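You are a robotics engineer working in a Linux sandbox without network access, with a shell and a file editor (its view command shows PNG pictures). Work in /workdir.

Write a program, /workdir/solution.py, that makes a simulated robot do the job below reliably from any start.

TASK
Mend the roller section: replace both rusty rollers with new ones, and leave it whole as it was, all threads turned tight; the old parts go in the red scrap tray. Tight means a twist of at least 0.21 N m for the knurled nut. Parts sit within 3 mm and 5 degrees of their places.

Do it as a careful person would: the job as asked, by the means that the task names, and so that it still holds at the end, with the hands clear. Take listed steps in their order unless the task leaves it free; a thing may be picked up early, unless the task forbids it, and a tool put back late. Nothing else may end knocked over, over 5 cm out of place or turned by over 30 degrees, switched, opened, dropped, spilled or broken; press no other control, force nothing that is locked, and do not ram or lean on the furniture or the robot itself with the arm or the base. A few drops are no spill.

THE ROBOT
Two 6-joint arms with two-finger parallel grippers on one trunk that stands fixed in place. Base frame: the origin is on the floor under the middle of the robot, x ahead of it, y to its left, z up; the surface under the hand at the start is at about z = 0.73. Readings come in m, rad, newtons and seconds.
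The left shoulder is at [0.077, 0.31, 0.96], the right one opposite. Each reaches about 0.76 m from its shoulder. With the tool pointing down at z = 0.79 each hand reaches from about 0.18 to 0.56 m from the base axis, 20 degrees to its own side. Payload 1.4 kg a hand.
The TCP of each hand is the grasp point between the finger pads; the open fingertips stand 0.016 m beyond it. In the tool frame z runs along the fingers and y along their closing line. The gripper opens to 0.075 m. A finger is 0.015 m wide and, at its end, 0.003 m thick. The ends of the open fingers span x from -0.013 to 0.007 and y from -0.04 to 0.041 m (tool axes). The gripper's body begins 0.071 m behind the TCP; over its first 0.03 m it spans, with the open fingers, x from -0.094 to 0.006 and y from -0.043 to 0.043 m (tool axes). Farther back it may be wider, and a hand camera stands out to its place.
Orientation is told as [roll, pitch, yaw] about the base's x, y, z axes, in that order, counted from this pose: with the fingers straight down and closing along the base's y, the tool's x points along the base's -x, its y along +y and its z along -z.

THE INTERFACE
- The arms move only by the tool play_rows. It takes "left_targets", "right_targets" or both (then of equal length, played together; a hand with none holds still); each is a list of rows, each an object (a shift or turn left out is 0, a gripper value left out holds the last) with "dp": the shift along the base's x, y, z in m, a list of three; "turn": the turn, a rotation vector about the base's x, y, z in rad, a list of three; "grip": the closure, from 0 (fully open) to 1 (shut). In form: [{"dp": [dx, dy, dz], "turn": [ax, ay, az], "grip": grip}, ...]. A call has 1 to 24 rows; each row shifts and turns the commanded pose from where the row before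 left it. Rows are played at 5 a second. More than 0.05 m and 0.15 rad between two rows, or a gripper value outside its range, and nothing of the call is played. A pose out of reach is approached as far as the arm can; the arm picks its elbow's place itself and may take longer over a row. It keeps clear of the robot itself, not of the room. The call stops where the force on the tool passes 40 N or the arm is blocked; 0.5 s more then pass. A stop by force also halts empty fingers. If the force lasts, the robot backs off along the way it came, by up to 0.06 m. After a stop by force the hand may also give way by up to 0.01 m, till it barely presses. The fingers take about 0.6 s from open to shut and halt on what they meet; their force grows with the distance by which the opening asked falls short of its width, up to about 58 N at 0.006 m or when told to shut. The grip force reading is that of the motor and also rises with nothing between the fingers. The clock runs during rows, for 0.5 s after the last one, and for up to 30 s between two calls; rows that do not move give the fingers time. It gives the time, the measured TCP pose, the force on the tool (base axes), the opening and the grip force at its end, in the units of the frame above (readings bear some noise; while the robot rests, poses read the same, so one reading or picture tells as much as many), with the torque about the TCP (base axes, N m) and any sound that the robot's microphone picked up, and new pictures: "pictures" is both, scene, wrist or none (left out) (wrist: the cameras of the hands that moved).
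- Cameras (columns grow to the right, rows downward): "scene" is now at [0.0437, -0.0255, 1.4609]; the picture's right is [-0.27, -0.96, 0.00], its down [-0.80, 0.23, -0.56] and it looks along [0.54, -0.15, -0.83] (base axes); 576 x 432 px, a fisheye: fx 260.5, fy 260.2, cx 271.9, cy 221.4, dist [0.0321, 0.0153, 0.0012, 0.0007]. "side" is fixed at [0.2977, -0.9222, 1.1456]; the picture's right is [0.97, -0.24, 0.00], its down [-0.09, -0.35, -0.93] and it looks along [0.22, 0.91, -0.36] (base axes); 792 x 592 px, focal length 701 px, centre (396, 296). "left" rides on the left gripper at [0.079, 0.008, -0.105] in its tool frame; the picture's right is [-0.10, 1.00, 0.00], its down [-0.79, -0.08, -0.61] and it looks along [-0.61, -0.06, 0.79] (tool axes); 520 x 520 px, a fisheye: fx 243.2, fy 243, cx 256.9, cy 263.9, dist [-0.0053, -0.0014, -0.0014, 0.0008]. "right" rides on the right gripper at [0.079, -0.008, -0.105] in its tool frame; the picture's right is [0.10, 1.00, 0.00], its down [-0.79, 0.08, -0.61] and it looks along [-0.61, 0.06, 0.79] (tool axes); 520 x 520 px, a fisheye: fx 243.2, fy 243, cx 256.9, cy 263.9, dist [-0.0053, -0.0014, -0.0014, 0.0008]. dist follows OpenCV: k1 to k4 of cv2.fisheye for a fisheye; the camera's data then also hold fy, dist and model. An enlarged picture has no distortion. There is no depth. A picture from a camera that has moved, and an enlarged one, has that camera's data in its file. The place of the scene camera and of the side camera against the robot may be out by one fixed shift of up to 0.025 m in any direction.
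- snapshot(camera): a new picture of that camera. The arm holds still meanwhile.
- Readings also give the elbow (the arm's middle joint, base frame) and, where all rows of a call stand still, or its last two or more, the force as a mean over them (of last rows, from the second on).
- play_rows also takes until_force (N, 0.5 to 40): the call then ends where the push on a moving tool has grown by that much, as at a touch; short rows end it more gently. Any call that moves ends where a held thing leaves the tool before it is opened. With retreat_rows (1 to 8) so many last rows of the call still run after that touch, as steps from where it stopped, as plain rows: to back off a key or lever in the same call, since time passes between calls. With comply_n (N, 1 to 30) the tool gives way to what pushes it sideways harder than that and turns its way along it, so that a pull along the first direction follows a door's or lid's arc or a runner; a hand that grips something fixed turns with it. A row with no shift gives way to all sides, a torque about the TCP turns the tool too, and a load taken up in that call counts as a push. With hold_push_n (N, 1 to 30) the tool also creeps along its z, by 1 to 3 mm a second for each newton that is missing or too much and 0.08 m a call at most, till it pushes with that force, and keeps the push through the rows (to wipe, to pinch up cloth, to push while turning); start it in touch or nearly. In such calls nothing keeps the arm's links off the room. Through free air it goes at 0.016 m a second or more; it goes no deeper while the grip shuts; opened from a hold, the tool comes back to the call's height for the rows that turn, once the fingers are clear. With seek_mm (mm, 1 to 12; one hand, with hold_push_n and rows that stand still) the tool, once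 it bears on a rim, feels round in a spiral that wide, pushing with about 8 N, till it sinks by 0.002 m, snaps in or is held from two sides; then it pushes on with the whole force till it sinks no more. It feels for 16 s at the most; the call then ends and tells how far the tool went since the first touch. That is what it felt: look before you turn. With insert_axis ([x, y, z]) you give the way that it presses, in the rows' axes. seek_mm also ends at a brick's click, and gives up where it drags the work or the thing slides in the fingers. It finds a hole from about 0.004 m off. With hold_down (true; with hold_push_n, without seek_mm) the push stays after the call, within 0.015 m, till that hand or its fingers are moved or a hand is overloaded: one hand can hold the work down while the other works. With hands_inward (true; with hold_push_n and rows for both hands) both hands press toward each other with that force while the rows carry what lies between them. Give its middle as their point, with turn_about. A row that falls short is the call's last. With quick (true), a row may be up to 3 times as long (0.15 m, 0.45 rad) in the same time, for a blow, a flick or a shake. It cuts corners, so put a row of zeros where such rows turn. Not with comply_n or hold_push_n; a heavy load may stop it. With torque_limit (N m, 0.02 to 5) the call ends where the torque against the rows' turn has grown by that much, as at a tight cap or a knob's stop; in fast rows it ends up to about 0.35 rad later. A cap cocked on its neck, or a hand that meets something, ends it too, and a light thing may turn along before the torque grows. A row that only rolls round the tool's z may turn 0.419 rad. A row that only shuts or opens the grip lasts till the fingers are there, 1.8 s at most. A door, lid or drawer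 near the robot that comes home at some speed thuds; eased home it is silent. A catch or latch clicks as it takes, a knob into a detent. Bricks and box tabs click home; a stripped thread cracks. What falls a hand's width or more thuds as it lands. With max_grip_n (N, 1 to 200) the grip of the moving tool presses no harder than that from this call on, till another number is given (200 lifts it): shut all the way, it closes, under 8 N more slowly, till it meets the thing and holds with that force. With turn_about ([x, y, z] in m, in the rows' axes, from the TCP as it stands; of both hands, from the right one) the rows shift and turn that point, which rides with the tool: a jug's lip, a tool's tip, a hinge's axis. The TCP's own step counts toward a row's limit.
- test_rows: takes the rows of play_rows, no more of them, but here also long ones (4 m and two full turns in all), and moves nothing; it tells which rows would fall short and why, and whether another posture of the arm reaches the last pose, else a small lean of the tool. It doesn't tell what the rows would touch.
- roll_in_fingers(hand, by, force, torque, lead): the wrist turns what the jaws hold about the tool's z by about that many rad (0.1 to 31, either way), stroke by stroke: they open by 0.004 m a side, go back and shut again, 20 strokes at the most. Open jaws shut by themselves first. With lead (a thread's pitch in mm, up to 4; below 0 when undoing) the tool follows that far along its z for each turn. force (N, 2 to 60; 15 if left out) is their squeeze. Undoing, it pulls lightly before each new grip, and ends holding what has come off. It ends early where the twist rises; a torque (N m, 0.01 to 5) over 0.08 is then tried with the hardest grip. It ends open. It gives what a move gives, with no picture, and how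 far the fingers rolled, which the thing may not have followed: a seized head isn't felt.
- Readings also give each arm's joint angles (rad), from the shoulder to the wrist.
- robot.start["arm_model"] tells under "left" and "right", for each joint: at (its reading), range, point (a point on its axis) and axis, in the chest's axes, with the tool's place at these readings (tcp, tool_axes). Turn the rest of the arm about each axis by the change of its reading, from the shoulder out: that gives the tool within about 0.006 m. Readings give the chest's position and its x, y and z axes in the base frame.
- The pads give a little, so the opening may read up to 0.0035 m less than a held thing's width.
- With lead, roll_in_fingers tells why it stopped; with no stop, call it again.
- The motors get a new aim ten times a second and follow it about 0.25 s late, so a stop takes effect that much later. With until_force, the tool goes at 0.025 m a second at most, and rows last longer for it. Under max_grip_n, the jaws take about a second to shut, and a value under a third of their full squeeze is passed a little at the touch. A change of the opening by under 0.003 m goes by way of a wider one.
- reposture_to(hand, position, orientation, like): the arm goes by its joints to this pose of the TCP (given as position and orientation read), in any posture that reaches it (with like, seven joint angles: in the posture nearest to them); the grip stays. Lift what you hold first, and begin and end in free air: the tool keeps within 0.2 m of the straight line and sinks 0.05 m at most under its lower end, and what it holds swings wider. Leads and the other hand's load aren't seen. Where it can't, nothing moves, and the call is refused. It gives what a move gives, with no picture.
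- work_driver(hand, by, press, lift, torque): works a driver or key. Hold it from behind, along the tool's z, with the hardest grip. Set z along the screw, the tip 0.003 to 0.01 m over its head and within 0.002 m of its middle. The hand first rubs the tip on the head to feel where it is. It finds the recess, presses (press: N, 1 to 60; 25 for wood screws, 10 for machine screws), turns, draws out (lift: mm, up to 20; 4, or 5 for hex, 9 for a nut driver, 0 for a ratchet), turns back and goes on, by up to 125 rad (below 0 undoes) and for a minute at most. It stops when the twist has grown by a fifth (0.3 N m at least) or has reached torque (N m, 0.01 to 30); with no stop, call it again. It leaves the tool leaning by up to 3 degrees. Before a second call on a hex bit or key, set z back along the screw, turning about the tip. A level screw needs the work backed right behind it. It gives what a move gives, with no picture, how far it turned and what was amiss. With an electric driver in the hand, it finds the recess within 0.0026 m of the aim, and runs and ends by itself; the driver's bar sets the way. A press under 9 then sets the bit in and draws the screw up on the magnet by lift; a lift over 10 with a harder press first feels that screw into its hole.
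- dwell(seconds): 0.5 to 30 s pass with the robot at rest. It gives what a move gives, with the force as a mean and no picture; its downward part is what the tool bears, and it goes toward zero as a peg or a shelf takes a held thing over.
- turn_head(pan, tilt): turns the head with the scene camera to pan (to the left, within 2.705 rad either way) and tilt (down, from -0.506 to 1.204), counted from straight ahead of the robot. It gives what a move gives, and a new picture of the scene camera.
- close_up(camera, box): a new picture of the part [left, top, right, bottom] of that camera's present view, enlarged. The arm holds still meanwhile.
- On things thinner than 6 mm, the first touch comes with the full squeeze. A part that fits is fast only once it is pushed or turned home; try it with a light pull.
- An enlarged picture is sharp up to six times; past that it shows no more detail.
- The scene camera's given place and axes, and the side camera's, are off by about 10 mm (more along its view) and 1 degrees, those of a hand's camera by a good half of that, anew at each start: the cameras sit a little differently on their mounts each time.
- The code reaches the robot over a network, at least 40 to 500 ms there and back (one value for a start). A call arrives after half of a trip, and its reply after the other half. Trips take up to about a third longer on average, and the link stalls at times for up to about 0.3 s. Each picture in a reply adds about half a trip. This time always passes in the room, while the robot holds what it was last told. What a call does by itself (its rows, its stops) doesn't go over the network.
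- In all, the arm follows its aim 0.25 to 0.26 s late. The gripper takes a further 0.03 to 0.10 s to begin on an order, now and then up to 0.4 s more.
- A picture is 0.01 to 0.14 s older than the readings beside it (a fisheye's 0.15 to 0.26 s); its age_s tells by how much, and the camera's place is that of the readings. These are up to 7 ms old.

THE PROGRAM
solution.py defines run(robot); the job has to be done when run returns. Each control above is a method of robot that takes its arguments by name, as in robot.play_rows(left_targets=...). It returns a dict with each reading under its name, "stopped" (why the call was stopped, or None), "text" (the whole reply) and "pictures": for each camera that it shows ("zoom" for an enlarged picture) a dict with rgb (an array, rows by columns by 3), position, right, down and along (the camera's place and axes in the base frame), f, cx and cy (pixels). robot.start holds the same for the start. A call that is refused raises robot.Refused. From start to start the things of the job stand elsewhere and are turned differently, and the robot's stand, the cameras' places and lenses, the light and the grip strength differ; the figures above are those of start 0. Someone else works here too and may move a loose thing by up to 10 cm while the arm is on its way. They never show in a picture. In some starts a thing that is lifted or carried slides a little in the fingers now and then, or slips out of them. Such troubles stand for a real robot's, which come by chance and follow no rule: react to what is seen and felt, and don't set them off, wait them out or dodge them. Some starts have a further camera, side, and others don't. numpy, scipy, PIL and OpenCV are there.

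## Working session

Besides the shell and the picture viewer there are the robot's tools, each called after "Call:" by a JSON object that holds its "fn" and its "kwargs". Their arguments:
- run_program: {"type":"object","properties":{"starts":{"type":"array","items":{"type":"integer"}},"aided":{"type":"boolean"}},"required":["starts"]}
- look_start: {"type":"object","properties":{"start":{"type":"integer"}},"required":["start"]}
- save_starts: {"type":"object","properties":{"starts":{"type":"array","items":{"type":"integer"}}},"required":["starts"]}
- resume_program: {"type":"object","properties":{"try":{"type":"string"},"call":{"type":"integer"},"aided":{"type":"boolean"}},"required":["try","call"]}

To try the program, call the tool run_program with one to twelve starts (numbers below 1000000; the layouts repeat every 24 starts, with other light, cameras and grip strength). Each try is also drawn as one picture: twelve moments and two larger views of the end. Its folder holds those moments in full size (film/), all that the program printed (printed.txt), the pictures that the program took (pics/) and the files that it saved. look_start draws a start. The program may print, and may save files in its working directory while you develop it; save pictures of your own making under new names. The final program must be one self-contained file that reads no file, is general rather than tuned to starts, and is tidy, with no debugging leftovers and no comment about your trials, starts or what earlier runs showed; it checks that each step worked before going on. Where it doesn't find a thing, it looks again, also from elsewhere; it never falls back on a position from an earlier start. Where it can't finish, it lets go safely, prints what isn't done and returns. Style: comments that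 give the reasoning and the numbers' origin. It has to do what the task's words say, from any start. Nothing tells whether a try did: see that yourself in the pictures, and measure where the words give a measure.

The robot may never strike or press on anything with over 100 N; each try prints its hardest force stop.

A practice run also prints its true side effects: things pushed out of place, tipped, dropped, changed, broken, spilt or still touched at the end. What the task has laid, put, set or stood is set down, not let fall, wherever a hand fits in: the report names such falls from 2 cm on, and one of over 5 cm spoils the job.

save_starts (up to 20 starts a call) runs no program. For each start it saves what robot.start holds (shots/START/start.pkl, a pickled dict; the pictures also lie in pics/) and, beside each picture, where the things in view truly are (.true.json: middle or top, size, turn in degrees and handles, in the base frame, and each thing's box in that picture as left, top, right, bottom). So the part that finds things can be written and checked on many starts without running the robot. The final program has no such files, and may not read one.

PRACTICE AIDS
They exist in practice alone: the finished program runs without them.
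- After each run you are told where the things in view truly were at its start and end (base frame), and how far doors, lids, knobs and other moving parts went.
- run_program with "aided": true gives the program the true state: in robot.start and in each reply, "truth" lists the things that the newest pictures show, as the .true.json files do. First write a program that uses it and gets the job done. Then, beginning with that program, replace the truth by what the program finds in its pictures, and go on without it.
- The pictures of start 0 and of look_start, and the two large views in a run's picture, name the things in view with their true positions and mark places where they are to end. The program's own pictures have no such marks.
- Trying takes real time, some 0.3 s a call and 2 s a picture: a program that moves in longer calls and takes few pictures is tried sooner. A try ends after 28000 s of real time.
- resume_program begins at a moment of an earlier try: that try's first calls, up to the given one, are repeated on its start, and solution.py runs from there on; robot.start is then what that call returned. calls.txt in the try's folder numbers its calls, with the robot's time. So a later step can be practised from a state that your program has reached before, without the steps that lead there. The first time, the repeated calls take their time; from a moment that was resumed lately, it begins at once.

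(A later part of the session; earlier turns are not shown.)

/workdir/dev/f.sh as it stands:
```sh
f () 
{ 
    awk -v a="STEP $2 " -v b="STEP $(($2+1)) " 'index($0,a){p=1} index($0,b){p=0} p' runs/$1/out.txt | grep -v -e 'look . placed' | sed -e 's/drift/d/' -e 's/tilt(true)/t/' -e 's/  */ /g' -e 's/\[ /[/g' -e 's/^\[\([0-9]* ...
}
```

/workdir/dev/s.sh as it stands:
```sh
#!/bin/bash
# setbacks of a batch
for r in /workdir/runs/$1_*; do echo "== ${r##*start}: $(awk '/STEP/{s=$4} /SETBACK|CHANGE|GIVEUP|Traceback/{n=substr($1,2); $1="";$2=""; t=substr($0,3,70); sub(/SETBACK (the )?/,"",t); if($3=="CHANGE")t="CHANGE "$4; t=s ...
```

Call:
{"fn": "run_program", "kwargs": {"starts": [100,124,148,96,97,98,99,101,102,106,103,117], "aided": true}}

```text
start 100: the program ran to its end; ended at 578 s after 227 calls; force stops 1, the hardest at 40 N; side effects: rr bar1 is still touched; rr worn2 is still touched; picture: runs/029_start100/film.png
truly, at the start (base frame, m): steel roller middle [0.436, 0.271, 0.75], turned -73.0 degrees; steel roller middle [0.545, -0.105, 0.774], turned -90.0 degrees; steel roller middle [0.417, 0.061, 0.75], turned 93.0 degrees; steel roller middle [0.545, -0.245, 0.774], turned -90.0 degrees; guide bar middle [0.452, -0.14, 0.789], turned -90.0 degrees; guide bar middle [0.638, -0.14, 0.789], turned -90.0 degrees; knurled nut middle [0.452, -0.14, 0.808], turned -90.0 degrees; knurled nut middle [0.638, -0.14, 0.808], turned -90.0 degrees; rusty roller middle [0.545, -0.035, 0.774], turned -90.0 degrees; rusty roller middle [0.545, -0.175, 0.774], turned -90.0 degrees; red scrap tray top [0.515, -0.475, 0.733], turned -90.0 degrees; roller cradle middle [0.515, 0.18, 0.74], turned -90.0 degrees
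truly, at the end (base frame, m): steel roller middle [0.436, 0.271, 0.75], turned -73.0 degrees; steel roller middle [0.545, -0.105, 0.774], turned -90.0 degrees; steel roller middle [0.417, 0.061, 0.75], turned 93.0 degrees; steel roller middle [0.545, -0.245, 0.774], turned -90.0 degrees; guide bar middle [0.452, -0.14, 0.789], turned -90.0 degrees; guide bar middle [0.638, -0.14, 0.789], turned -90.0 degrees; knurled nut middle [0.452, -0.14, 0.808], turned -90.0 degrees; knurled nut middle [0.349, -0.373, 0.74], turned -22.0 degrees; rusty roller middle [0.545, -0.035, 0.774], turned -90.0 degrees; rusty roller middle [0.542, -0.175, 0.774], turned -90.0 degrees; leaflet middle [0.82, -0.116, 0.863], turned -80.0 degrees; scrap tray middle [0.515, -0.475, 0.752], turned -90.0 degrees; roller cradle middle [0.515, 0.18, 0.74], turned -90.0 degrees; brown mailer right front ear middle [0.363, 0.885, 0.731], turned to -0.0 degrees (shut 90.0, open 0.0)
truly, parts that move: brown mailer right front ear turns from 90 (shut) to 0 (open) degrees: -0 at the start, -0 to -0 on the way, -0 at the end; brown mailer right inner wall turns from 90 (shut) to 0 (open) degrees: 0 at the start, 0 to 0 on the way, 0 at the end; brown mailer right wall top turns from 90 (shut) to 0 (open) degrees: 0 at the start, 0 to 0 on the way, 0 at the end

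start 124: the program ran to its end; ended at 710 s after 216 calls; force stops 1, the hardest at 40 N; side effects: none; picture: runs/029_start124/film.png
truly, at the start (base frame, m): steel roller middle [0.436, 0.271, 0.75], turned -73.0 degrees; steel roller middle [0.545, -0.105, 0.774], turned -90.0 degrees; steel roller middle [0.417, 0.061, 0.75], turned 93.0 degrees; steel roller middle [0.545, -0.245, 0.774], turned -90.0 degrees; guide bar middle [0.452, -0.14, 0.789], turned -90.0 degrees; guide bar middle [0.638, -0.14, 0.789], turned -90.0 degrees; knurled nut middle [0.452, -0.14, 0.808], turned -90.0 degrees; knurled nut middle [0.638, -0.14, 0.808], turned -90.0 degrees; rusty roller middle [0.545, -0.035, 0.774], turned -90.0 degrees; rusty roller middle [0.545, -0.175, 0.774], turned -90.0 degrees; red scrap tray top [0.515, -0.475, 0.733], turned -90.0 degrees; roller cradle middle [0.515, 0.18, 0.74], turned -90.0 degrees; scrap tray middle [0.515, -0.475, 0.752], turned -90.0 degrees
truly, at the end (base frame, m): steel roller middle [0.436, 0.271, 0.75], turned -73.0 degrees; steel roller middle [0.545, -0.105, 0.774], turned -90.0 degrees; steel roller middle [0.417, 0.061, 0.75], turned 93.0 degrees; steel roller middle [0.545, -0.245, 0.774], turned -90.0 degrees; guide bar middle [0.452, -0.14, 0.789], turned -90.0 degrees; guide bar middle [0.637, -0.14, 0.789], turned -90.0 degrees; knurled nut middle [0.452, -0.14, 0.808], turned -90.0 degrees; knurled nut middle [0.351, -0.37, 0.74], turned -18.0 degrees; rusty roller middle [0.545, -0.035, 0.774], turned -90.0 degrees; rusty roller middle [0.545, -0.175, 0.774], turned -90.0 degrees; red scrap tray top [0.515, -0.475, 0.733], turned -90.0 degrees; leaflet middle [0.82, -0.116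, 0.863], turned -80.0 degrees; scrap tray middle [0.515, -0.475, 0.752], turned -90.0 degrees; roller cradle middle [0.515, 0.18, 0.74], turned -90.0 degrees; spare reflector middle [0.495, 0.685, 0.739], turned 10.0 degrees; brown mailer right front ear middle [0.363, 0.885, 0.731], turned to -0.0 degrees (shut 90.0, open 0.0)
truly, parts that move: brown mailer right front ear turns from 90 (shut) to 0 (open) degrees: -0 at the start, -0 to -0 on the way, -0 at the end; brown mailer right inner wall turns from 90 (shut) to 0 (open) degrees: 0 at the start, 0 to 0 on the way, 0 at the end

start 148: the program ran to its end; ended at 1475 s after 439 calls; force stops 0; side effects: none; picture: runs/029_start148/film.png
truly, at the start (base frame, m): steel roller middle [0.436, 0.271, 0.75], turned -73.0 degrees; steel roller middle [0.545, -0.105, 0.774], turned -90.0 degrees; steel roller middle [0.417, 0.061, 0.75], turned 93.0 degrees; steel roller middle [0.545, -0.245, 0.774], turned -90.0 degrees; guide bar middle [0.452, -0.14, 0.789], turned -90.0 degrees; guide bar middle [0.638, -0.14, 0.789], turned -90.0 degrees; knurled nut middle [0.452, -0.14, 0.808], turned -90.0 degrees; knurled nut middle [0.638, -0.14, 0.808], turned -90.0 degrees; rusty roller middle [0.545, -0.035, 0.774], turned -90.0 degrees; rusty roller middle [0.545, -0.175, 0.774], turned -90.0 degrees; red scrap tray top [0.515, -0.475, 0.733], turned -90.0 degrees; roller cradle middle [0.515, 0.18, 0.74], turned -90.0 degrees; scrap tray middle [0.515, -0.475, 0.752], turned -90.0 degrees
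truly, at the end (base frame, m): steel roller middle [0.436, 0.271, 0.75], turned -73.0 degrees; steel roller middle [0.545, -0.105, 0.774], turned -90.0 degrees; steel roller middle [0.417, 0.061, 0.75], turned 93.0 degrees; steel roller middle [0.545, -0.245, 0.774], turned -90.0 degrees; guide bar middle [0.452, -0.14, 0.789], turned -90.0 degrees; guide bar middle [0.661, -0.147, 0.739], turned -90.0 degrees; knurled nut middle [0.452, -0.14, 0.808], turned -90.0 degrees; knurled nut middle [0.354, -0.375, 0.74], turned -17.0 degrees; rusty roller middle [0.545, -0.035, 0.774], turned -90.0 degrees; rusty roller middle [0.545, -0.175, 0.774], turned -90.0 degrees; red scrap tray top [0.515, -0.475, 0.733], turned -90.0 degrees; roller cradle middle [0.515, 0.18, 0.74], turned -90.0 degrees
truly, parts that move: brown mailer right front ear turns from 90 (shut) to 0 (open) degrees: -0 at the start, -0 to -0 on the way, -0 at the end; brown mailer right inner wall turns from 90 (shut) to 0 (open) degrees: 0 at the start, 0 to 0 on the way, 0 at the end; brown mailer right wall top turns from 90 (shut) to 0 (open) degrees: 0 at the start, 0 to 0 on the way, 0 at the end

start 96: the program ran to its end; ended at 3539 s after 1528 calls; force stops 0; side effects: none; picture: runs/029_start96/film.png
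truly, at the start (base frame, m): steel roller middle [0.521, 0.363, 0.75], turned -90.0 degrees; steel roller middle [0.495, -0.055, 0.774], turned -90.0 degrees; steel roller middle [0.502, 0.174, 0.758], turned -125.0 degrees; steel roller middle [0.495, -0.195, 0.774], turned -90.0 degrees; guide bar middle [0.402, -0.09, 0.789], turned -90.0 degrees; guide bar middle [0.588, -0.09, 0.789], turned -90.0 degrees; knurled nut middle [0.402, -0.09, 0.808], turned -90.0 degrees; knurled nut middle [0.588, -0.09, 0.808], turned -90.0 degrees; rusty roller middle [0.495, 0.015, 0.774], turned -90.0 degrees; rusty roller middle [0.495, -0.125, 0.774], turned -90.0 degrees; red scrap tray top [0.465, -0.425, 0.733], turned -90.0 degrees; scrap tray middle [0.465, -0.425, 0.752], turned -90.0 degrees; roller cradle middle [0.523, 0.204, 0.74], turned -125.0 degrees; leaflet middle [0.747, -0.168, 0.863], turned -82.0 degrees
truly, at the end (base frame, m): steel roller middle [0.316, -0.019, 0.75], turned -178.0 degrees; steel roller middle [0.495, -0.055, 0.774], turned -90.0 degrees; steel roller middle [0.502, 0.174, 0.758], turned -125.0 degrees; steel roller middle [0.495, -0.195, 0.774], turned -90.0 degrees; guide bar middle [0.403, -0.09, 0.789], turned -90.0 degrees; guide bar middle [0.588, -0.09, 0.789], turned -90.0 degrees; knurled nut middle [0.448, -0.294, 0.74], turned -19.0 degrees; knurled nut middle [0.588, -0.09, 0.808], turned -90.0 degrees; rusty roller middle [0.495, 0.015, 0.774], turned -90.0 degrees; rusty roller middle [0.495, -0.125, 0.774], turned -90.0 degrees; red scrap tray top [0.464, -0.425, 0.733], turned -90.0 degrees; roller cradle middle [0.523, 0.204, 0.74], turned -125.0 degrees; spare reflector middle [0.445, 0.735, 0.739], turned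 10.0 degrees; brown mailer right front ear middle [0.313, 0.935, 0.731], turned to -0.0 degrees (shut 90.0, open 0.0); brown mailer right inner wall middle [0.41, 0.861, 0.731], turned to 0.0 degrees (shut 90.0, open 0.0)
truly, parts that move: brown mailer right front ear turns from 90 (shut) to 0 (open) degrees: -0 at the start, -0 to -0 on the way, -0 at the end; brown mailer right inner wall turns from 90 (shut) to 0 (open) degrees: 0 at the start, 0 to 0 on the way, 0 at the end

start 97: the program ran to its end; ended at 2470 s after 1001 calls; force stops 0; side effects: none; picture: runs/029_start97/film.png
truly, at the start (base frame, m): steel roller middle [0.324, 0.208, 0.758], turned -98.0 degrees; steel roller middle [0.395, -0.155, 0.774], turned -90.0 degrees; steel roller middle [0.518, 0.042, 0.75], turned 126.0 degrees; steel roller middle [0.395, -0.295, 0.774], turned -90.0 degrees; guide bar middle [0.302, -0.19, 0.789], turned -90.0 degrees; guide bar middle [0.488, -0.19, 0.789], turned -90.0 degrees; knurled nut middle [0.302, -0.19, 0.808], turned -90.0 degrees; knurled nut middle [0.488, -0.19, 0.808], turned -90.0 degrees; rusty roller middle [0.395, -0.085, 0.774], turned -90.0 degrees; rusty roller middle [0.395, -0.225, 0.774], turned -90.0 degrees; red scrap tray top [0.365, -0.525, 0.733], turned -90.0 degrees; roller cradle middle [0.319, 0.172, 0.74], turned -98.0 degrees; scrap tray middle [0.365, -0.525, 0.752], turned -90.0 degrees; leaflet middle [0.707, -0.303, 0.863], turned -87.0 degrees
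truly, at the end (base frame, m): steel roller middle [0.324, 0.208, 0.758], turned -98.0 degrees; steel roller middle [0.395, -0.155, 0.774], turned -90.0 degrees; steel roller middle [0.229, -0.076, 0.75], turned -174.0 degrees; steel roller middle [0.395, -0.295, 0.774], turned -90.0 degrees; guide bar middle [0.534, 0.177, 0.738], turned -60.0 degrees; guide bar middle [0.488, -0.19, 0.789], turned -90.0 degrees; knurled nut middle [0.316, 0.026, 0.74], turned 11.0 degrees; knurled nut middle [0.488, -0.19, 0.808], turned -90.0 degrees; rusty roller middle [0.395, -0.085, 0.774], turned -90.0 degrees; rusty roller middle [0.395, -0.225, 0.774], turned -90.0 degrees; red scrap tray top [0.365, -0.525, 0.733], turned -90.0 degrees; roller cradle middle [0.319, 0.172, 0.74], turned -98.0 degrees; scrap tray middle [0.365, -0.525, 0.752], turned -90.0 degrees
truly, parts that move: brown mailer right inner wall turns from 90 (shut) to 0 (open) degrees: 0 at the start, 0 to 0 on the way, 0 at the end; brown mailer right front ear turns from 90 (shut) to 0 (open) degrees: -0 at the start, -0 to -0 on the way, -0 at the end; brown mailer right wall top turns from 90 (shut) to 0 (open) degrees: 0 at the start, 0 to 0 on the way, 0 at the end; brown mailer right outer wall turns from 90 (shut) to 0 (open) degrees: 0 at the start, 0 to 0 on the way, 0 at the end

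start 98: the program ran to its end; ended at 1288 s after 411 calls; force stops 0; side effects: none; picture: runs/029_start98/film.png
truly, at the start (base frame, m): steel roller middle [0.401, 0.44, 0.75], turned -54.0 degrees; steel roller middle [0.445, -0.005, 0.774], turned -90.0 degrees; steel roller middle [0.57, 0.211, 0.75], turned 142.0 degrees; steel roller middle [0.445, -0.145, 0.774], turned -90.0 degrees; guide bar middle [0.352, -0.04, 0.789], turned -90.0 degrees; guide bar middle [0.538, -0.04, 0.789], turned -90.0 degrees; knurled nut middle [0.352, -0.04, 0.808], turned -90.0 degrees; knurled nut middle [0.538, -0.04, 0.808], turned -90.0 degrees; rusty roller middle [0.445, 0.065, 0.774], turned -90.0 degrees; rusty roller middle [0.445, -0.075, 0.774], turned -90.0 degrees; red scrap tray top [0.415, -0.375, 0.733], turned -90.0 degrees; roller cradle middle [0.415, 0.28, 0.74], turned -90.0 degrees; scrap tray middle [0.415, -0.375, 0.752], turned -90.0 degrees
truly, at the end (base frame, m): steel roller middle [0.401, 0.44, 0.75], turned -54.0 degrees; steel roller middle [0.445, -0.005, 0.774], turned -90.0 degrees; steel roller middle [0.25, 0.014, 0.75], turned 7.0 degrees; steel roller middle [0.445, -0.145, 0.774], turned -90.0 degrees; guide bar middle [0.351, -0.04, 0.789], turned -90.0 degrees; guide bar middle [0.538, -0.04, 0.789], turned -90.0 degrees; knurled nut middle [0.258, -0.226, 0.74], turned 28.0 degrees; knurled nut middle [0.538, -0.04, 0.808], turned -90.0 degrees; rusty roller middle [0.445, 0.065, 0.774], turned -90.0 degrees; rusty roller middle [0.445, -0.075, 0.774], turned -90.0 degrees; red scrap tray top [0.412, -0.374, 0.733], turned -90.0 degrees; roller cradle middle [0.415, 0.28, 0.74], turned -90.0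 degrees; scrap tray middle [0.412, -0.374, 0.752], turned -90.0 degrees; spare reflector middle [0.395, 0.785, 0.739], turned 10.0 degrees; leaflet middle [0.749, -0.154, 0.863], turned -84.0 degrees; brown mailer right inner wall middle [0.36, 0.911, 0.731], turned to 0.0 degrees (shut 90.0, open 0.0)
truly, parts that move: brown mailer right inner wall turns from 90 (shut) to 0 (open) degrees: 0 at the start, 0 to 0 on the way, 0 at the end

start 99: the program ran to its end; ended at 468 s after 148 calls; force stops 0; side effects: rr bar0 is still touched; picture: runs/029_start99/film.png
truly, at the start (base frame, m): steel roller middle [0.386, 0.326, 0.75], turned -56.0 degrees; steel roller middle [0.495, -0.055, 0.774], turned -90.0 degrees; steel roller middle [0.53, 0.108, 0.75], turned -89.0 degrees; steel roller middle [0.495, -0.195, 0.774], turned -90.0 degrees; guide bar middle [0.402, -0.09, 0.789], turned -90.0 degrees; guide bar middle [0.588, -0.09, 0.789], turned -90.0 degrees; knurled nut middle [0.402, -0.09, 0.808], turned -90.0 degrees; knurled nut middle [0.588, -0.09, 0.808], turned -90.0 degrees; rusty roller middle [0.495, 0.015, 0.774], turned -90.0 degrees; rusty roller middle [0.495, -0.125, 0.774], turned -90.0 degrees; red scrap tray top [0.465, -0.425, 0.733], turned -90.0 degrees; roller cradle middle [0.465, 0.23, 0.74], turned -90.0 degrees; scrap tray middle [0.465, -0.425, 0.752], turned -90.0 degrees
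truly, at the end (base frame, m): steel roller middle [0.386, 0.326, 0.75], turned -56.0 degrees; steel roller middle [0.495, -0.055, 0.774], turned -90.0 degrees; steel roller middle [0.53, 0.108, 0.75], turned -89.0 degrees; steel roller middle [0.495, -0.195, 0.774], turned -90.0 degrees; guide bar middle [0.355, -0.55, 0.886], turned -180.0 degrees; guide bar middle [0.588, -0.09, 0.789], turned -90.0 degrees; knurled nut middle [0.296, -0.265, 0.74], turned -31.0 degrees; knurled nut middle [0.588, -0.09, 0.808], turned -90.0 degrees; rusty roller middle [0.495, 0.015, 0.774], turned -90.0 degrees; rusty roller middle [0.495, -0.125, 0.774], turned -90.0 degrees; red scrap tray top [0.466, -0.423, 0.733], turned -90.0 degrees; scrap tray middle [0.466, -0.423, 0.752], turned -90.0 degrees; divider middle [0.485, -0.855, 0.786], turned -90.0 degrees; spare reflector middle [0.445, 0.735, 0.739], turned 10.0 degrees; slotted stand middle [0.485, -0.905, 0.745], turned -90.0 degrees; order card middle [0.485, -0.956, 0.775], turned 0.0 degrees
truly, parts that move: brown mailer right front ear turns from 90 (shut) to 0 (open) degrees: -0 at the start, -0 to -0 on the way, -0 at the end; brown mailer right inner wall turns from 90 (shut) to 0 (open) degrees: 0 at the start, 0 to 0 on the way, 0 at the end

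start 101: the program ran to its end; ended at 392 s after 107 calls; force stops 0; side effects: none; picture: runs/029_start101/film.png
truly, at the start (base frame, m): steel roller middle [0.435, 0.297, 0.75], turned 58.0 degrees; steel roller middle [0.495, -0.155, 0.774], turned -90.0 degrees; steel roller middle [0.503, 0.066, 0.758], turned -62.0 degrees; steel roller middle [0.495, -0.295, 0.774], turned -90.0 degrees; guide bar middle [0.402, -0.19, 0.789], turned -90.0 degrees; guide bar middle [0.588, -0.19, 0.789], turned -90.0 degrees; knurled nut middle [0.402, -0.19, 0.808], turned -90.0 degrees; knurled nut middle [0.588, -0.19, 0.808], turned -90.0 degrees; rusty roller middle [0.495, -0.085, 0.774], turned -90.0 degrees; rusty roller middle [0.495, -0.225, 0.774], turned -90.0 degrees; red scrap tray top [0.465, -0.525, 0.733], turned -90.0 degrees; roller cradle middle [0.486, 0.098, 0.74], turned -62.0 degrees; scrap tray middle [0.465, -0.525, 0.752], turned -90.0 degrees
truly, at the end (base frame, m): steel roller middle [0.435, 0.297, 0.75], turned 58.0 degrees; steel roller middle [0.495, -0.155, 0.774], turned -90.0 degrees; steel roller middle [0.503, 0.066, 0.758], turned -62.0 degrees; steel roller middle [0.495, -0.295, 0.774], turned -90.0 degrees; guide bar middle [0.66, 0.169, 0.738], turned -91.0 degrees; guide bar middle [0.588, -0.19, 0.789], turned -90.0 degrees; knurled nut middle [0.341, 0.056, 0.74], turned -123.0 degrees; knurled nut middle [0.588, -0.19, 0.808], turned -90.0 degrees; rusty roller middle [0.495, -0.085, 0.774], turned -90.0 degrees; rusty roller middle [0.495, -0.225, 0.774], turned -90.0 degrees; red scrap tray top [0.465, -0.525, 0.733], turned -90.0 degrees; roller cradle middle [0.486, 0.098, 0.74],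 turned -62.0 degrees; scrap tray middle [0.465, -0.525, 0.752], turned -90.0 degrees
truly, parts that move: brown mailer right front ear turns from 90 (shut) to 0 (open) degrees: -0 at the start, -0 to -0 on the way, -0 at the end; brown mailer right inner wall turns from 90 (shut) to 0 (open) degrees: 0 at the start, 0 to 0 on the way, 0 at the end; brown mailer right wall top turns from 90 (shut) to 0 (open) degrees: 0 at the start, 0 to 0 on the way, 0 at the end

start 102: the program ran to its end; ended at 4613 s after 1920 calls; force stops 0; side effects: rr bar0 is still touched; picture: runs/029_start102/film.png
truly, at the start (base frame, m): steel roller middle [0.471, 0.108, 0.75], turned 105.0 degrees; steel roller middle [0.445, -0.055, 0.774], turned -90.0 degrees; steel roller middle [0.548, 0.2, 0.758], turned -88.0 degrees; steel roller middle [0.445, -0.195, 0.774], turned -90.0 degrees; guide bar middle [0.352, -0.09, 0.789], turned -90.0 degrees; guide bar middle [0.538, -0.09, 0.789], turned -90.0 degrees; knurled nut middle [0.352, -0.09, 0.808], turned -90.0 degrees; knurled nut middle [0.538, -0.09, 0.808], turned -90.0 degrees; rusty roller middle [0.445, 0.015, 0.774], turned -90.0 degrees; rusty roller middle [0.445, -0.125, 0.774], turned -90.0 degrees; red scrap tray top [0.415, -0.425, 0.733], turned -90.0 degrees; scrap tray middle [0.415, -0.425, 0.752], turned -90.0 degrees; spare reflector middle [0.395, 0.735, 0.739], turned 10.0 degrees; roller cradle middle [0.547, 0.236, 0.74], turned -88.0 degrees
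truly, at the end (base frame, m): steel roller middle [0.471, 0.108, 0.75], turned 105.0 degrees; steel roller middle [0.445, -0.055, 0.774], turned -90.0 degrees; steel roller middle [0.278, 0.155, 0.75], turned -1.0 degrees; steel roller middle [0.448, -0.195, 0.774], turned -90.0 degrees; guide bar middle [0.352, -0.093, 0.818], turned -90.0 degrees; guide bar middle [0.538, -0.09, 0.789], turned -90.0 degrees; knurled nut middle [0.263, -0.276, 0.74], turned 30.0 degrees; knurled nut middle [0.538, -0.09, 0.808], turned -90.0 degrees; rusty roller middle [0.445, 0.015, 0.774], turned -90.0 degrees; rusty roller middle [0.445, -0.125, 0.774], turned -90.0 degrees; red scrap tray top [0.415, -0.425, 0.733], turned -90.0 degrees; scrap tray middle [0.415, -0.425, 0.752], turned -90.0 degrees; spare reflector middle [0.395, 0.735, 0.739], turned 10.0 degrees; roller cradle middle [0.547, 0.236, 0.74], turned -88.0 degrees; leaflet middle [0.762, -0.109, 0.863], turned -88.0 degrees; brown mailer right inner wall middle [0.36, 0.861, 0.731], turned to 0.0 degrees (shut 90.0, open 0.0)
truly, parts that move: brown mailer right inner wall turns from 90 (shut) to 0 (open) degrees: 0 at the start, 0 to 0 on the way, 0 at the end; brown mailer right front ear turns from 90 (shut) to 0 (open) degrees: -0 at the start, -0 to -0 on the way, -0 at the end; brown mailer right wall top turns from 90 (shut) to 0 (open) degrees: 0 at the start, 0 to 0 on the way, 0 at the end

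start 106: the program ran to its end; ended at 863 s after 239 calls; force stops 0; side effects: rr bar0 on the floor; picture: runs/029_start106/film.png
truly, at the start (base frame, m): steel roller middle [0.455, 0.591, 0.75], turned -139.0 degrees; steel roller middle [0.424, 0.417, 0.774], turned -45.0 degrees; steel roller middle [0.266, 0.354, 0.75], turned -127.0 degrees; steel roller middle [0.523, 0.318, 0.774], turned -45.0 degrees; guide bar middle [0.383, 0.327, 0.789], turned -45.0 degrees; guide bar middle [0.515, 0.458, 0.789], turned -45.0 degrees; knurled nut middle [0.383, 0.327, 0.808], turned -45.0 degrees; knurled nut middle [0.515, 0.458, 0.808], turned -45.0 degrees; rusty roller middle [0.375, 0.467, 0.774], turned -45.0 degrees; rusty roller middle [0.474, 0.368, 0.774], turned -45.0 degrees; red scrap tray top [0.665, 0.134, 0.733], turned -45.0 degrees; roller cradle middle [0.202, 0.598, 0.74], turned -45.0 degrees
truly, at the end (base frame, m): steel roller middle [0.455, 0.591, 0.75], turned -139.0 degrees; steel roller middle [0.424, 0.417, 0.774], turned -45.0 degrees; steel roller middle [0.283, 0.283, 0.75], turned 45.0 degrees; steel roller middle [0.523, 0.318, 0.774], turned -45.0 degrees; guide bar middle [0.296, -0.347, 0.008], turned -10.0 degrees; guide bar middle [0.515, 0.458, 0.789], turned -45.0 degrees; knurled nut middle [0.317, 0.678, 0.74], turned -64.0 degrees; knurled nut middle [0.515, 0.458, 0.808], turned -45.0 degrees; rusty roller middle [0.375, 0.467, 0.774], turned -45.0 degrees; rusty roller middle [0.474, 0.368, 0.774], turned -45.0 degrees; red scrap tray top [0.665, 0.134, 0.733], turned -45.0 degrees; roller cradle middle [0.202, 0.598, 0.74], turned -45.0 degrees

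start 103: the program ran to its end; ended at 1265 s after 328 calls; force stops 0; side effects: rr roller0 on the floor; picture: runs/029_start103/film.png
truly, at the start (base frame, m): steel roller middle [0.462, 0.329, 0.758], turned -102.0 degrees; steel roller middle [0.395, -0.005, 0.774], turned -90.0 degrees; steel roller middle [0.347, 0.182, 0.75], turned 81.0 degrees; steel roller middle [0.395, -0.145, 0.774], turned -90.0 degrees; guide bar middle [0.302, -0.04, 0.789], turned -90.0 degrees; guide bar middle [0.488, -0.04, 0.789], turned -90.0 degrees; knurled nut middle [0.302, -0.04, 0.808], turned -90.0 degrees; knurled nut middle [0.488, -0.04, 0.808], turned -90.0 degrees; rusty roller middle [0.395, 0.065, 0.774], turned -90.0 degrees; rusty roller middle [0.395, -0.075, 0.774], turned -90.0 degrees; red scrap tray top [0.365, -0.375, 0.733], turned -90.0 degrees; scrap tray middle [0.365, -0.375, 0.752], turned -90.0 degrees; roller cradle middle [0.455, 0.294, 0.74], turned -102.0 degrees; leaflet middle [0.666, -0.105, 0.863], turned -78.0 degrees
truly, at the end (base frame, m): steel roller middle [0.263, 0.494, 0.02], turned -44.0 degrees; steel roller middle [0.395, -0.005, 0.774], turned -90.0 degrees; steel roller middle [0.347, 0.182, 0.75], turned 81.0 degrees; steel roller middle [0.395, -0.145, 0.774], turned -90.0 degrees; guide bar middle [0.282, -0.083, 0.739], turned -90.0 degrees; guide bar middle [0.488, -0.04, 0.789], turned -90.0 degrees; knurled nut middle [0.305, -0.539, 0.74], turned -140.0 degrees; knurled nut middle [0.488, -0.04, 0.808], turned -90.0 degrees; rusty roller middle [0.395, 0.065, 0.774], turned -90.0 degrees; rusty roller middle [0.395, -0.075, 0.774], turned -90.0 degrees; red scrap tray top [0.365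, -0.375, 0.733], turned -90.0 degrees; divider middle [0.385, -0.805, 0.786], turned -90.0 degrees; spare reflector middle [0.345, 0.785, 0.739], turned 10.0 degrees; slotted stand middle [0.385, -0.855, 0.745], turned -90.0 degrees; scrap tray middle [0.365, -0.375, 0.752], turned -90.0 degrees; order card middle [0.385, -0.906, 0.775], turned 0.0 degrees
truly, parts that move: brown mailer right inner wall turns from 90 (shut) to 0 (open) degrees: 0 at the start, 0 to 0 on the way, 0 at the end

start 117: the program ran to its end; ended at 2480 s after 1066 calls; force stops 0; side effects: none; picture: runs/029_start117/film.png
truly, at the start (base frame, m): steel roller middle [0.237, 0.508, 0.758], turned -52.0 degrees; steel roller middle [0.495, 0.276, 0.774], turned -45.0 degrees; steel roller middle [0.473, 0.465, 0.75], turned -39.0 degrees; steel roller middle [0.594, 0.177, 0.774], turned -45.0 degrees; guide bar middle [0.454, 0.185, 0.789], turned -45.0 degrees; guide bar middle [0.585, 0.317, 0.789], turned -45.0 degrees; knurled nut middle [0.454, 0.185, 0.808], turned -45.0 degrees; knurled nut middle [0.585, 0.317, 0.808], turned -45.0 degrees; rusty roller middle [0.445, 0.325, 0.774], turned -45.0 degrees; rusty roller middle [0.544, 0.226, 0.774], turned -45.0 degrees; red scrap tray top [0.735, -0.007, 0.733], turned -45.0 degrees; roller cradle middle [0.259, 0.48, 0.74], turned -52.0 degrees
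truly, at the end (base frame, m): steel roller middle [0.237, 0.508, 0.758], turned -52.0 degrees; steel roller middle [0.495, 0.276, 0.774], turned -45.0 degrees; steel roller middle [0.43, 0.097, 0.75], turned -138.0 degrees; steel roller middle [0.594, 0.177, 0.774], turned -45.0 degrees; guide bar middle [0.411, 0.2, 0.739], turned -46.0 degrees; guide bar middle [0.585, 0.317, 0.789], turned -45.0 degrees; knurled nut middle [0.287, 0.332, 0.74], turned 101.0 degrees; knurled nut middle [0.585, 0.317, 0.808], turned -45.0 degrees; rusty roller middle [0.445, 0.325, 0.774], turned -45.0 degrees; rusty roller middle [0.544, 0.226, 0.774], turned -45.0 degrees; red scrap tray top [0.735, -0.007, 0.733], turned -45.0 degrees; roller cradle middle [0.259, 0.48, 0.74], turned -52.0 degrees; scrap tray middle [0.735, -0.007, 0.752], turned -45.0 degrees; leaflet middle [0.756, 0.487, 0.863], turned -45.0 degrees
```

```bash
cd /workdir; for r in runs/029_*; do echo "== ${r##*start}"; grep -E 'RESULT|Traceback|Error' $r/out.txt | cut -c1-130 | sed 's/  */ /g'; done; dev/s.sh 029 | cut -c1-600
```

```text
== 100
[196 554] RESULT far setup failed stopped in row 1 (right hand): the arm was blocked (hand on something outside); the commanded po
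[227 578] RESULT far GIVEUP stopped in row 1 (right hand): the arm was blocked (hand on something outside); the commanded pose is 
== 101
[100 346] RESULT tipdrop setup failed no way was found to move the bar
[107 392] RESULT tipdrop GIVEUP no way was found to move the bar [165. 359. 8.] yaw 89.0 tilt 90
== 102
[120 319] RESULT pins ok [-93. -1. 59.] yaw -90.0 tilt 0 88 s
[188 501] RESULT drop ok [-93. 0. 59.] yaw -90.0 tilt 0 183 s
[384 1140] RESULT tip ok [-93. 1. 59.] yaw -90.0 tilt 180 639 s
[1504 3695] RESULT roller GIVEUP the new roller did not get to its place [-167. 245. 20.] yaw -1.0 tilt 159
[1920 4613] RESULT tipdrop GIVEUP the bar did not find its seat [-93. -3. 88.] yaw -90.0 tilt 92
== 103
[103 534] RESULT roller GIVEUP no way was found to move the new roller [-124. 50. 20.] yaw 0.0 tilt 12
[128 625] RESULT pins ok [-93. 0. 59.] yaw -90.0 tilt 0 91 s
[169 767] RESULT tipdrop setup failed cannot drop
[210 865] RESULT tipdrop ok [-93. 0. 59.] yaw -90.0 tilt 0 240 s
[292 1121] RESULT tip ok [-93. 0. 59.] yaw -90.0 tilt 0 256 s
[328 1263] RESULT drop GIVEUP no way was found to move the bar [-113. -43. 9.] yaw -90.0 tilt 0
== 106
[107 408] RESULT roller ok [-182.1 40. 20. ] yaw -1.0 tilt 165 132 s
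[128 457] RESULT pins ok [-93. -1.1 59. ] yaw -90.0 tilt 0 48 s
[239 862] RESULT tipdrop GIVEUP a bar could not be found [-631.1 -414.7 -722. ] yaw -55.0 tilt 90
== 117
[1042 2389] RESULT roller GIVEUP the new roller did not get to its place [-172.2 -45.6 20. ] yaw -3.0 tilt 62
[1066 2480] RESULT drop GIVEUP no way was found to move the bar [-112.8 40.7 9. ] yaw 89.0 tilt 0
== 124
[167 549] RESULT far ok [93. 0. 59.] yaw -90.0 tilt 0 104 s
[216 710] RESULT far GIVEUP no way was found to move the bar [92. 0. 59.] yaw -90.0 tilt 0
== 148
[293 984] RESULT far ok [93. 0. 59.] yaw -90.0 tilt 0 512 s
[439 1474] RESULT far GIVEUP a bar could not be found [116. -7. 9.] yaw -90.0 tilt 180
== 96
[116 325] RESULT pins ok [-93. 0. 59.] yaw -90.0 tilt 0 78 s
[193 556] RESULT drop ok [-93. 0. 59.] yaw -90.0 tilt 180 231 s
[261 732] RESULT tip ok [-93. 0. 59.] yaw -90.0 tilt 0 176 s
[401 1186] RESULT tipdrop ok [-93. 0. 59.] yaw -90.0 tilt 0 454 s
[1528 3539] RESULT roller GIVEUP the new roller did not get to its place [-179. 71. 20.] yaw 2.0 tilt 91
== 97
[115 315] RESULT pins ok [-93. 0. 59.] yaw -90.0 tilt 0 76 s
[961 2304] RESULT roller GIVEUP stopped in row 12 (left hand): the held thing left the tool; the commanded pose is now the measure
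[1001 2470] RESULT tip GIVEUP no way was found to move the bar [139. 367. 8.] yaw -60.0 tilt 90
== 98
[140 406] RESULT drop ok [-93. 1. 59.] yaw -90.0 tilt 180 166 s
[182 568] RESULT roller ok [-195. 54. 20.] yaw 7.0 tilt 80 162 s
[267 828] RESULT tip ok [-93. 1. 59.] yaw -90.0 tilt 0 260 s
[390 1246] RESULT tipdrop ok [-93. 1. 59.] yaw -90.0 tilt 180 418 s
[411 1287] RESULT pins ok [-94. 0. 59.] yaw -90.0 tilt 180 40 s
== 99
[148 467] RESULT drop GIVEUP the bar can't be set down as it is held [-140. -460. 156.] yaw 0.0 tilt 90
== 100:  | s7@121 nut did not go down into its place | s7@133 stopped in row 2 (right hand): the force o | s8@156 stopped in row 24 (right hand): the arm wa | s8@166 stopped in row 1 (right hand): the arm was+++++++++++++++ | s8@227 RESULT far GIVEUP stopped in row 1 (right 
== 101:  | s8@92 no way was found to move the bar+++++++++++++++ | s8@107 RESULT tipdrop GIVEUP no way was found to 
== 102:  | s9@140 no way was found to move the bar | s10@223 CHANGE cradle | s10@286 bar did not get to its place | s10@312 bar is not where it was++ | s11@417 no way was found to move the new roller | s11@578 new roller did not get to its place++++++ | s11@1504 RESULT roller GIVEUP the new roller did no | s12@1556 no way was found to move the bar+ | s12@1584 bar does not show in the fingers as it sho | s12@1596 bar did not go down into its place | s12@1701 bar did not find its seat+ | s12@1816 bar did not go down into its place | s12@1920 bar did not find its seat | s12@1920 RESULT tipdrop GI
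== 103:  | s8@93 no way was found to move the new roller+++++++ | s8@103 RESULT roller GIVEUP no way was found to m | s10@154 bar is not where it was++ | s11@245 CHANGE scrap | s12@312 bar is not where it was | s12@328 no way was found to move the bar++++++ | s12@328 RESULT drop GIVEUP no way was found to mov
== 106:  | s8@93 no way was found to move the new roller | s8@102 new roller is not where it was | s10@167 no way was found to move the bar | s10@182 stopped in row 7 (left hand): the held thi | s10@239 RESULT tipdrop GIVEUP a bar could not be f
== 117:  | s8@97 no way was found to move the new roller | s8@137 stopped in row 12 (left hand): the held th | s8@228 stopped in row 9 (left hand): the held thi | s8@405 new roller did not get to its place+ | s8@704 stopped in row 11 (left hand): the held th | s8@877 new roller did not get to its place+ | s8@1042 RESULT roller GIVEUP the new roller did no | s9@1056 no way was found to move the bar+++++++ | s9@1066 RESULT drop GIVEUP no way was found to mov
== 124:  | s7@113 nut does not show in the fingers as it sho | s7@125 stopped in row 2 (right hand): the force o | s9@209 no way was found to move the bar+++++++ | s9@216 RESULT far GIVEUP no way was found to move
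== 148:  | s7@110 nut does not show in the fingers as it sho+ | s8@145 stopped in row 1 (right hand): the held th | s8@163 stopped in row 13 (right hand): the held t | s8@192 stopped in row 23 (right hand): the held t | s8@215 stopped in row 8 (right hand): the held th+ | s9@304 stopped in row 3 (right hand): the held th | s9@325 stopped in row 10 (right hand): the held t | s9@340 stopped in row 23 (right hand): the held t | s9@402 stopped in row 4 (right hand): the held th | s9@439 RESULT far GIVEUP a bar could not be found
== 96:  | s9@136 no way was found to move the bar | s9@143 bar is not where it was | s11@310 no way was found to move the bar | s11@317 bar is not where it was | s11@375 no way was found to move the bar | s12@430 no way was found to move the new roller | s12@587 new roller did not get to its place++++++ | s12@1528 RESULT roller GIVEUP the new roller did no
== 97:  | s9@139 no way was found to move the new roller | s9@195 stopped in row 12 (right hand): the held t | s9@356 new roller did not get to its place+ | s9@624 stopped in row 12 (right hand): the held t | s9@783 new roller did not get to its place | s9@929 stopped in row 12 (right hand): the held t | s9@961 stopped in row 12 (left hand): the held th | s9@961 RESULT roller GIVEUP stopped in row 12 (le | s10@991 no way was found to move the bar+++++++ | s10@1001 RESULT tip GIVEUP no way was found to move
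== 98:  | s8@95 no way was found to move the bar | s9@173 no way was found to move the new roller | s10@208 bar is not where it was+++
== 99:  | s8@96 no way was found to move the bar | s8@132 bar can't be set down as it is held++++++ | s8@148 RESULT drop GIVEUP the bar can't be set do
```

```bash
cd /workdir; . dev/f.sh; W=170 f 029_start100 7 | grep -v stroke | cut -c1-170 | tail -22; W=200 f 029_start100 8 | head -16; echo; W=170 f 029_start124 7 | grep -v stroke| tail -16;  W=170 f 029_start124 9 | head -12
```

```text
26 STEP 7 nut
26 turn[r lean42 win90]
28 locate nut 91 [93.1 -0.2 81.8 -0. 0. ] moved [0.1 -0.2 -0.2 0. -0. -0. ] err [0.1 -0.2 3.8] yaw 0.0 t 0.0
30 reach True [0.3 0.8 -0. 0.2 -0.2 -0.1]
81 pull False 1.0 mm -11 N; -0.6 mm 1 N;
88 pull False 1.1 mm -12 N; -0.6 mm 1 N;
95 pull False 0.9 mm -12 N; -0.7 mm 2 N;
102 pull False 1.0 mm -11 N; -0.6 mm -1 N;
109 pull False 1.0 mm -12 N; -0.4 mm 0 N;
114 pull True 18.6 mm -2 N;
115 grasp nut w 27.1 [92.6 -0.9 107.8 15.9 -0.1] slid [-0.5 0.1 -0.3 0. 0.1 -0. ] err [1.6 0.1 2.8] yaw 0.0 t 0.0
118 grasp nut w 27.1 [-65.8 -207.7 29.7 -59. -0.3] slid [-0. -0.1 -0.1 -0. 0.1 0. ] err [-0.8 -0.7 3.7] yaw 0.0 t 0.0
121 SETBACK the nut did not go down into its place
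121 lower failed [-63.3 -208.5 19.5 -58.6 0. ] F [-6.2, 1.1, 11.7]
129 grasp nut w 27.1 [-197.3 -234.6 32. 46.2 0.1] slid [0.2 0.1 -0.1 0. -0. -0. ] err [-0.3 -1.6 5. ] yaw 0.0 t 1.0
132 lower True [-196.7 -235.6 14.8 46.2 0.1] F [-1.2, 0.0, 10.2]
133 ! stopped in row 2 (right hand): the force on the tool passed its limit at 40 N (the readings are from after the stop); the commande [('stopped in row 2 (right hand)'
133 SETBACK stopped in row 2 (right hand): the force on the tool passed its limit at 40 N (the reading
138 STEP 8 far
138 plan bar[r off-10 p32 t-17]
144 reach True [-0.8 0.4 0.4 -0.2 0. -0.1]
156 ! stopped in row 24 (right hand): the arm was blocked; the commanded pose is now the measured one [('stopped in row 24 (right hand)', 'the arm was blocked; the commanded pose is now the measured o
156 SETBACK stopped in row 24 (right hand): the arm was blocked; the commanded pose is now the measure
159 ! stopped (right hand): the arm was blocked; the commanded pose is now the measured one [('stopped (right hand)', 'the arm was blocked; the commanded pose is now the measured one')]
160 ! stopped (right hand): the arm was blocked; the commanded pose is now the measured one [('stopped (right hand)', 'the arm was blocked; the commanded pose is now the measured one')]
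161 ! stopped (right hand): the arm was blocked; the commanded pose is now the measured one [('stopped (right hand)', 'the arm was blocked; the commanded pose is now the measured one')]
162 ! stopped (right hand): the arm was blocked; the commanded pose is now the measured one [('stopped (right hand)', 'the arm was blocked; the commanded pose is now the measured one')]
163 ! stopped (right hand): the arm was blocked; the commanded pose is now the measured one [('stopped (right hand)', 'the arm was blocked; the commanded pose is now the measured one')]
164 ! stopped (right hand): the arm was blocked; the commanded pose is now the measured one [('stopped (right hand)', 'the arm was blocked; the commanded pose is now the measured one')]
165 ! stopped (right hand): the arm was blocked; the commanded pose is now the measured one [('stopped (right hand)', 'the arm was blocked; the commanded pose is now the measured one')]
166 ! stopped in row 1 (right hand): the arm was blocked; the commanded pose is now the measured one [('stopped in row 1 (right hand)', 'the arm was blocked; the commanded pose is now the measured one
166 SETBACK stopped in row 1 (right hand): the arm was blocked; the commanded pose is now the measured
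167 ! stopped (right hand): the arm was blocked; the commanded pose is now the measured one [('stopped (right hand)', 'the arm was blocked; the commanded pose is now the measured one')]
168 ! stopped (right hand): the arm was blocked; the commanded pose is now the measured one [('stopped (right hand)', 'the arm was blocked; the commanded pose is now the measured one')]

26 STEP 7 nut
26 turn[r lean42 win90]
28 locate nut 91 [93.1 -0.2 81.8 0. -0. ] moved [0.1 -0.2 -0.2 0. 0. -0. ] err [0.1 -0.2 3.8] yaw 0.0 t 0.0
31 reach True [0.3 -0.7 -0.9 0.1 -0. 0. ]
83 pull False 0.9 mm -11 N; -0.3 mm 0 N;
90 pull False 1.2 mm -13 N; -0.3 mm 0 N;
97 pull False 1.1 mm -14 N; -0.6 mm -0 N;
104 pull False 0.8 mm -12 N; -0.5 mm -0 N;
109 pull True 20.2 mm -2 N;
110 grasp nut w 26.8 [91.5 -0.8 110. 16.4 -0.8] slid [-1.3 -0. -0.6 0. 0.1 0. ] err [0.5 -0.8 3. ] yaw 0.0 t 1.0
113 SETBACK the nut does not show in the fingers as it should
113 lower failed [-30. -201.4 29.7 -43.7 -0.4] F [1.5, -0.4, 0.4]
121 grasp nut w 26.8 [-199.6 -229.9 31. 46.8 -0.1] slid [0. 0. -0.1 0. 0.1 -0. ] err [-1.6 -1.9 5. ] yaw 0.0 t 1.0
124 lower True [-196.2 -230.8 14.8 47. 0.3] F [-0.6, -1.1, 10.5]
125 ! stopped in row 2 (right hand): the force on the tool passed its limit at 40 N (the readings are from after the stop); the commande [('stopped in row 2 (right hand)'
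125 SETBACK stopped in row 2 (right hand): the force on the tool passed its limit at 40 N (the reading
167 STEP 9 far
167 plan bar[r off-10 p32 t-17]
173 reach True [-0.1 0.9 0. 0. 0.1 -0. ]
185 LOOSE sq 40 lean -17 calls 11 [-0.8 -2.6 31.4 -0.5 2.5 0.8] w 15.6
190 grasp bar 80/91 w 15.5 [95.5 -0.3 97.2 -87.7 3.5] slid [4.1 -0.3 9. 12.7 -4.8 -8.5] err [0.5 -0.3 -0.8] yaw -89.7 t 17.0
190 MEND
192 grasp bar w 15.5 [90.3 -1. 99.1 90. -0.1] slid [-0.1 -0.2 0.2 1. -0. -0.5] err [0.3 -1. 0.1] yaw 90.0 t 14.0
196 dab 30 aim [0.3 0. -0. ] d [0. 0. 0.] at [0.2 -1.8 -0.1] h 19.7 tilt -0.1 F [-3.5, -0.1, 4.6]
199 JIGGLE from [89.7 1.1 76.2 -90. 0.4]
206 [-0.0, 0.0] [-5.0, 0.0] [3.0, -6.0] [11.0, 21.0] [1.0, -10.0] [22.0, 28.0]
206 lower True [116.5 8. 95.3 -89.4 1.6] F [1.8, 2.2, 1.0]
209 locate bar 10/77/8/19/100 [101.7 -4.1 9. 89.9 -0. ] moved [-14.8 -12. -86.3 -1.6 0. -0.7] err [9.7 -4.1 -50. ] yaw 89.9 t 0.0
```

```bash
cd /workdir; . dev/f.sh; W=150 f 029_start148 8 | grep -v -e 'dab' -e '! stopped' | head -50
```

```text
131 STEP 8 far
131 plan bar[r off-10 p32 t-17]
136 reach True [1.1 -0. 1. -0.1 -0. -0.2]
145 SETBACK stopped in row 1 (right hand): the held thing left the tool; the commanded pose is now the
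149 SEARCH bar
151 found [93.1 -0.1 59.2 -90. -0.2] err [0.1 -0.1 0.2] yaw -90.0 t 0.0
151 plan bar[r off-80 p24 t-18]
153 locate bar 82/84/54 [93.3 -0.2 59. -89.8 -0. ] moved [0.2 -0.1 -0.2 0.1 0.2 0.2] err [0.3 -0.2 0. ] yaw -89.8 t 0.0
155 reach True [-0.1 -0. 0.5 -0.1 -0.2 -0. ]
163 SETBACK stopped in row 13 (right hand): the held thing left the tool; the commanded pose is now th
169 SEARCH bar
172 found [93. -0.1 58.4 89.9 0. ] err [0. -0.1 -0.6] yaw 89.9 t 0.0
172 plan bar[r off-16 p44 t-15]
175 locate bar 86/86/71 [92.6 0.2 58.9 89.9 0.3] moved [-0.4 0.2 0.5 0.3 -0.3 -0. ] err [-0.4 0.2 -0.1] yaw 89.9 t 0.0
180 reach True [-0.8 0.7 -3.2 0.1 0.3 -0. ]
192 SETBACK stopped in row 23 (right hand): the held thing left the tool; the commanded pose is now th
200 SEARCH bar
202 found [93. 0. 58.6 -90. -0.1] err [0. 0. -0.4] yaw -90.0 t 0.0
202 plan bar[r off-67 p0 t18]
205 locate bar 98/98/72 [93.3 0.2 59.3 -89.8 0.2] moved [0.3 0.1 0.7 0.3 0.2 0.1] err [0.3 0.2 0.3] yaw -89.8 t 0.0
207 reach True [-0.8 -1.3 -1.1 -0. 0.3 -0.1]
215 SETBACK stopped in row 8 (right hand): the held thing left the tool; the commanded pose is now the
220 SEARCH bar
223 found [93.1 -0.2 59.4 89.9 -0.2] err [0.1 -0.2 0.4] yaw 89.9 t 0.0
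223 plan bar[r off-76 p12 t-17]
225 locate bar 86/85/59 [93.6 -0.5 58.9 -90. -0.1] moved [0.4 -0.3 -0.4 0.2 0.2 0.1] err [0.6 -0.5 -0.1] yaw -90.0 t 0.0
229 reach True [-0.1 -0.8 1. -0.2 0.1 -0.2]
239 SETBACK stopped in row 8 (right hand): the held thing left the tool; the commanded pose is now the
243 SEARCH bar
246 found [93. -0. 58.4 90. -0. ] err [0. -0. -0.6] yaw 90.0 t 0.0
246 plan bar[r off-8 p24 t-18]
249 locate bar 70/72/61 [93.7 -0.2 59.2 89.9 -0.1] moved [0.7 -0.2 0.8 -0.1 0.2 -0. ] err [0.7 -0.2 0.2] yaw 89.9 t 0.0
251 reach True [-0.2 -0.7 1.2 -0.1 -0.1 -0. ]
264 LOOSE sq 200 lean -17 calls 12 [-22.7 -6.6 18.9 -1.7 7. -0.4] w 15.7
267 grasp bar w 15.7 [79.6 -4.2 86.8 -89.2 0.9] slid [3. -0.9 4.5 15.2 -1.9 -6.9] err [0.6 -3.2 1.8] yaw 89.8 t 13.0
267 MEND
269 grasp bar w 15.7 [91.9 1.1 102.9 -89.9 -0.3] slid [-1.1 0.1 1.2 -0. 0.2 -0. ] err [-0.1 -1.9 0.9] yaw -89.9 t 17.0
282 JIGGLE from [87.5 -2.3 78.6 89.6 0.1]
289 [0.0, -1.0] [-2.0, 3.0] [7.0, 0.0] [-2.0, 3.0] [12.0, 10.0] [2.0, 3.0]
289 lower True [90.1 -2.5 69.1 89.9 0.1] F [7.0, 1.3, -0.1]
292 locate bar 66/77/66 [93.1 -0.1 59.4 89.9 -0.1] moved [3. 2.4 -9.7 -0.1 0.2 0. ] err [0.1 -0.1 0.4] yaw 89.9 t 0.0
293 RESULT far ok [93. 0. 59.] yaw -90.0 tilt 0 512 s
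```

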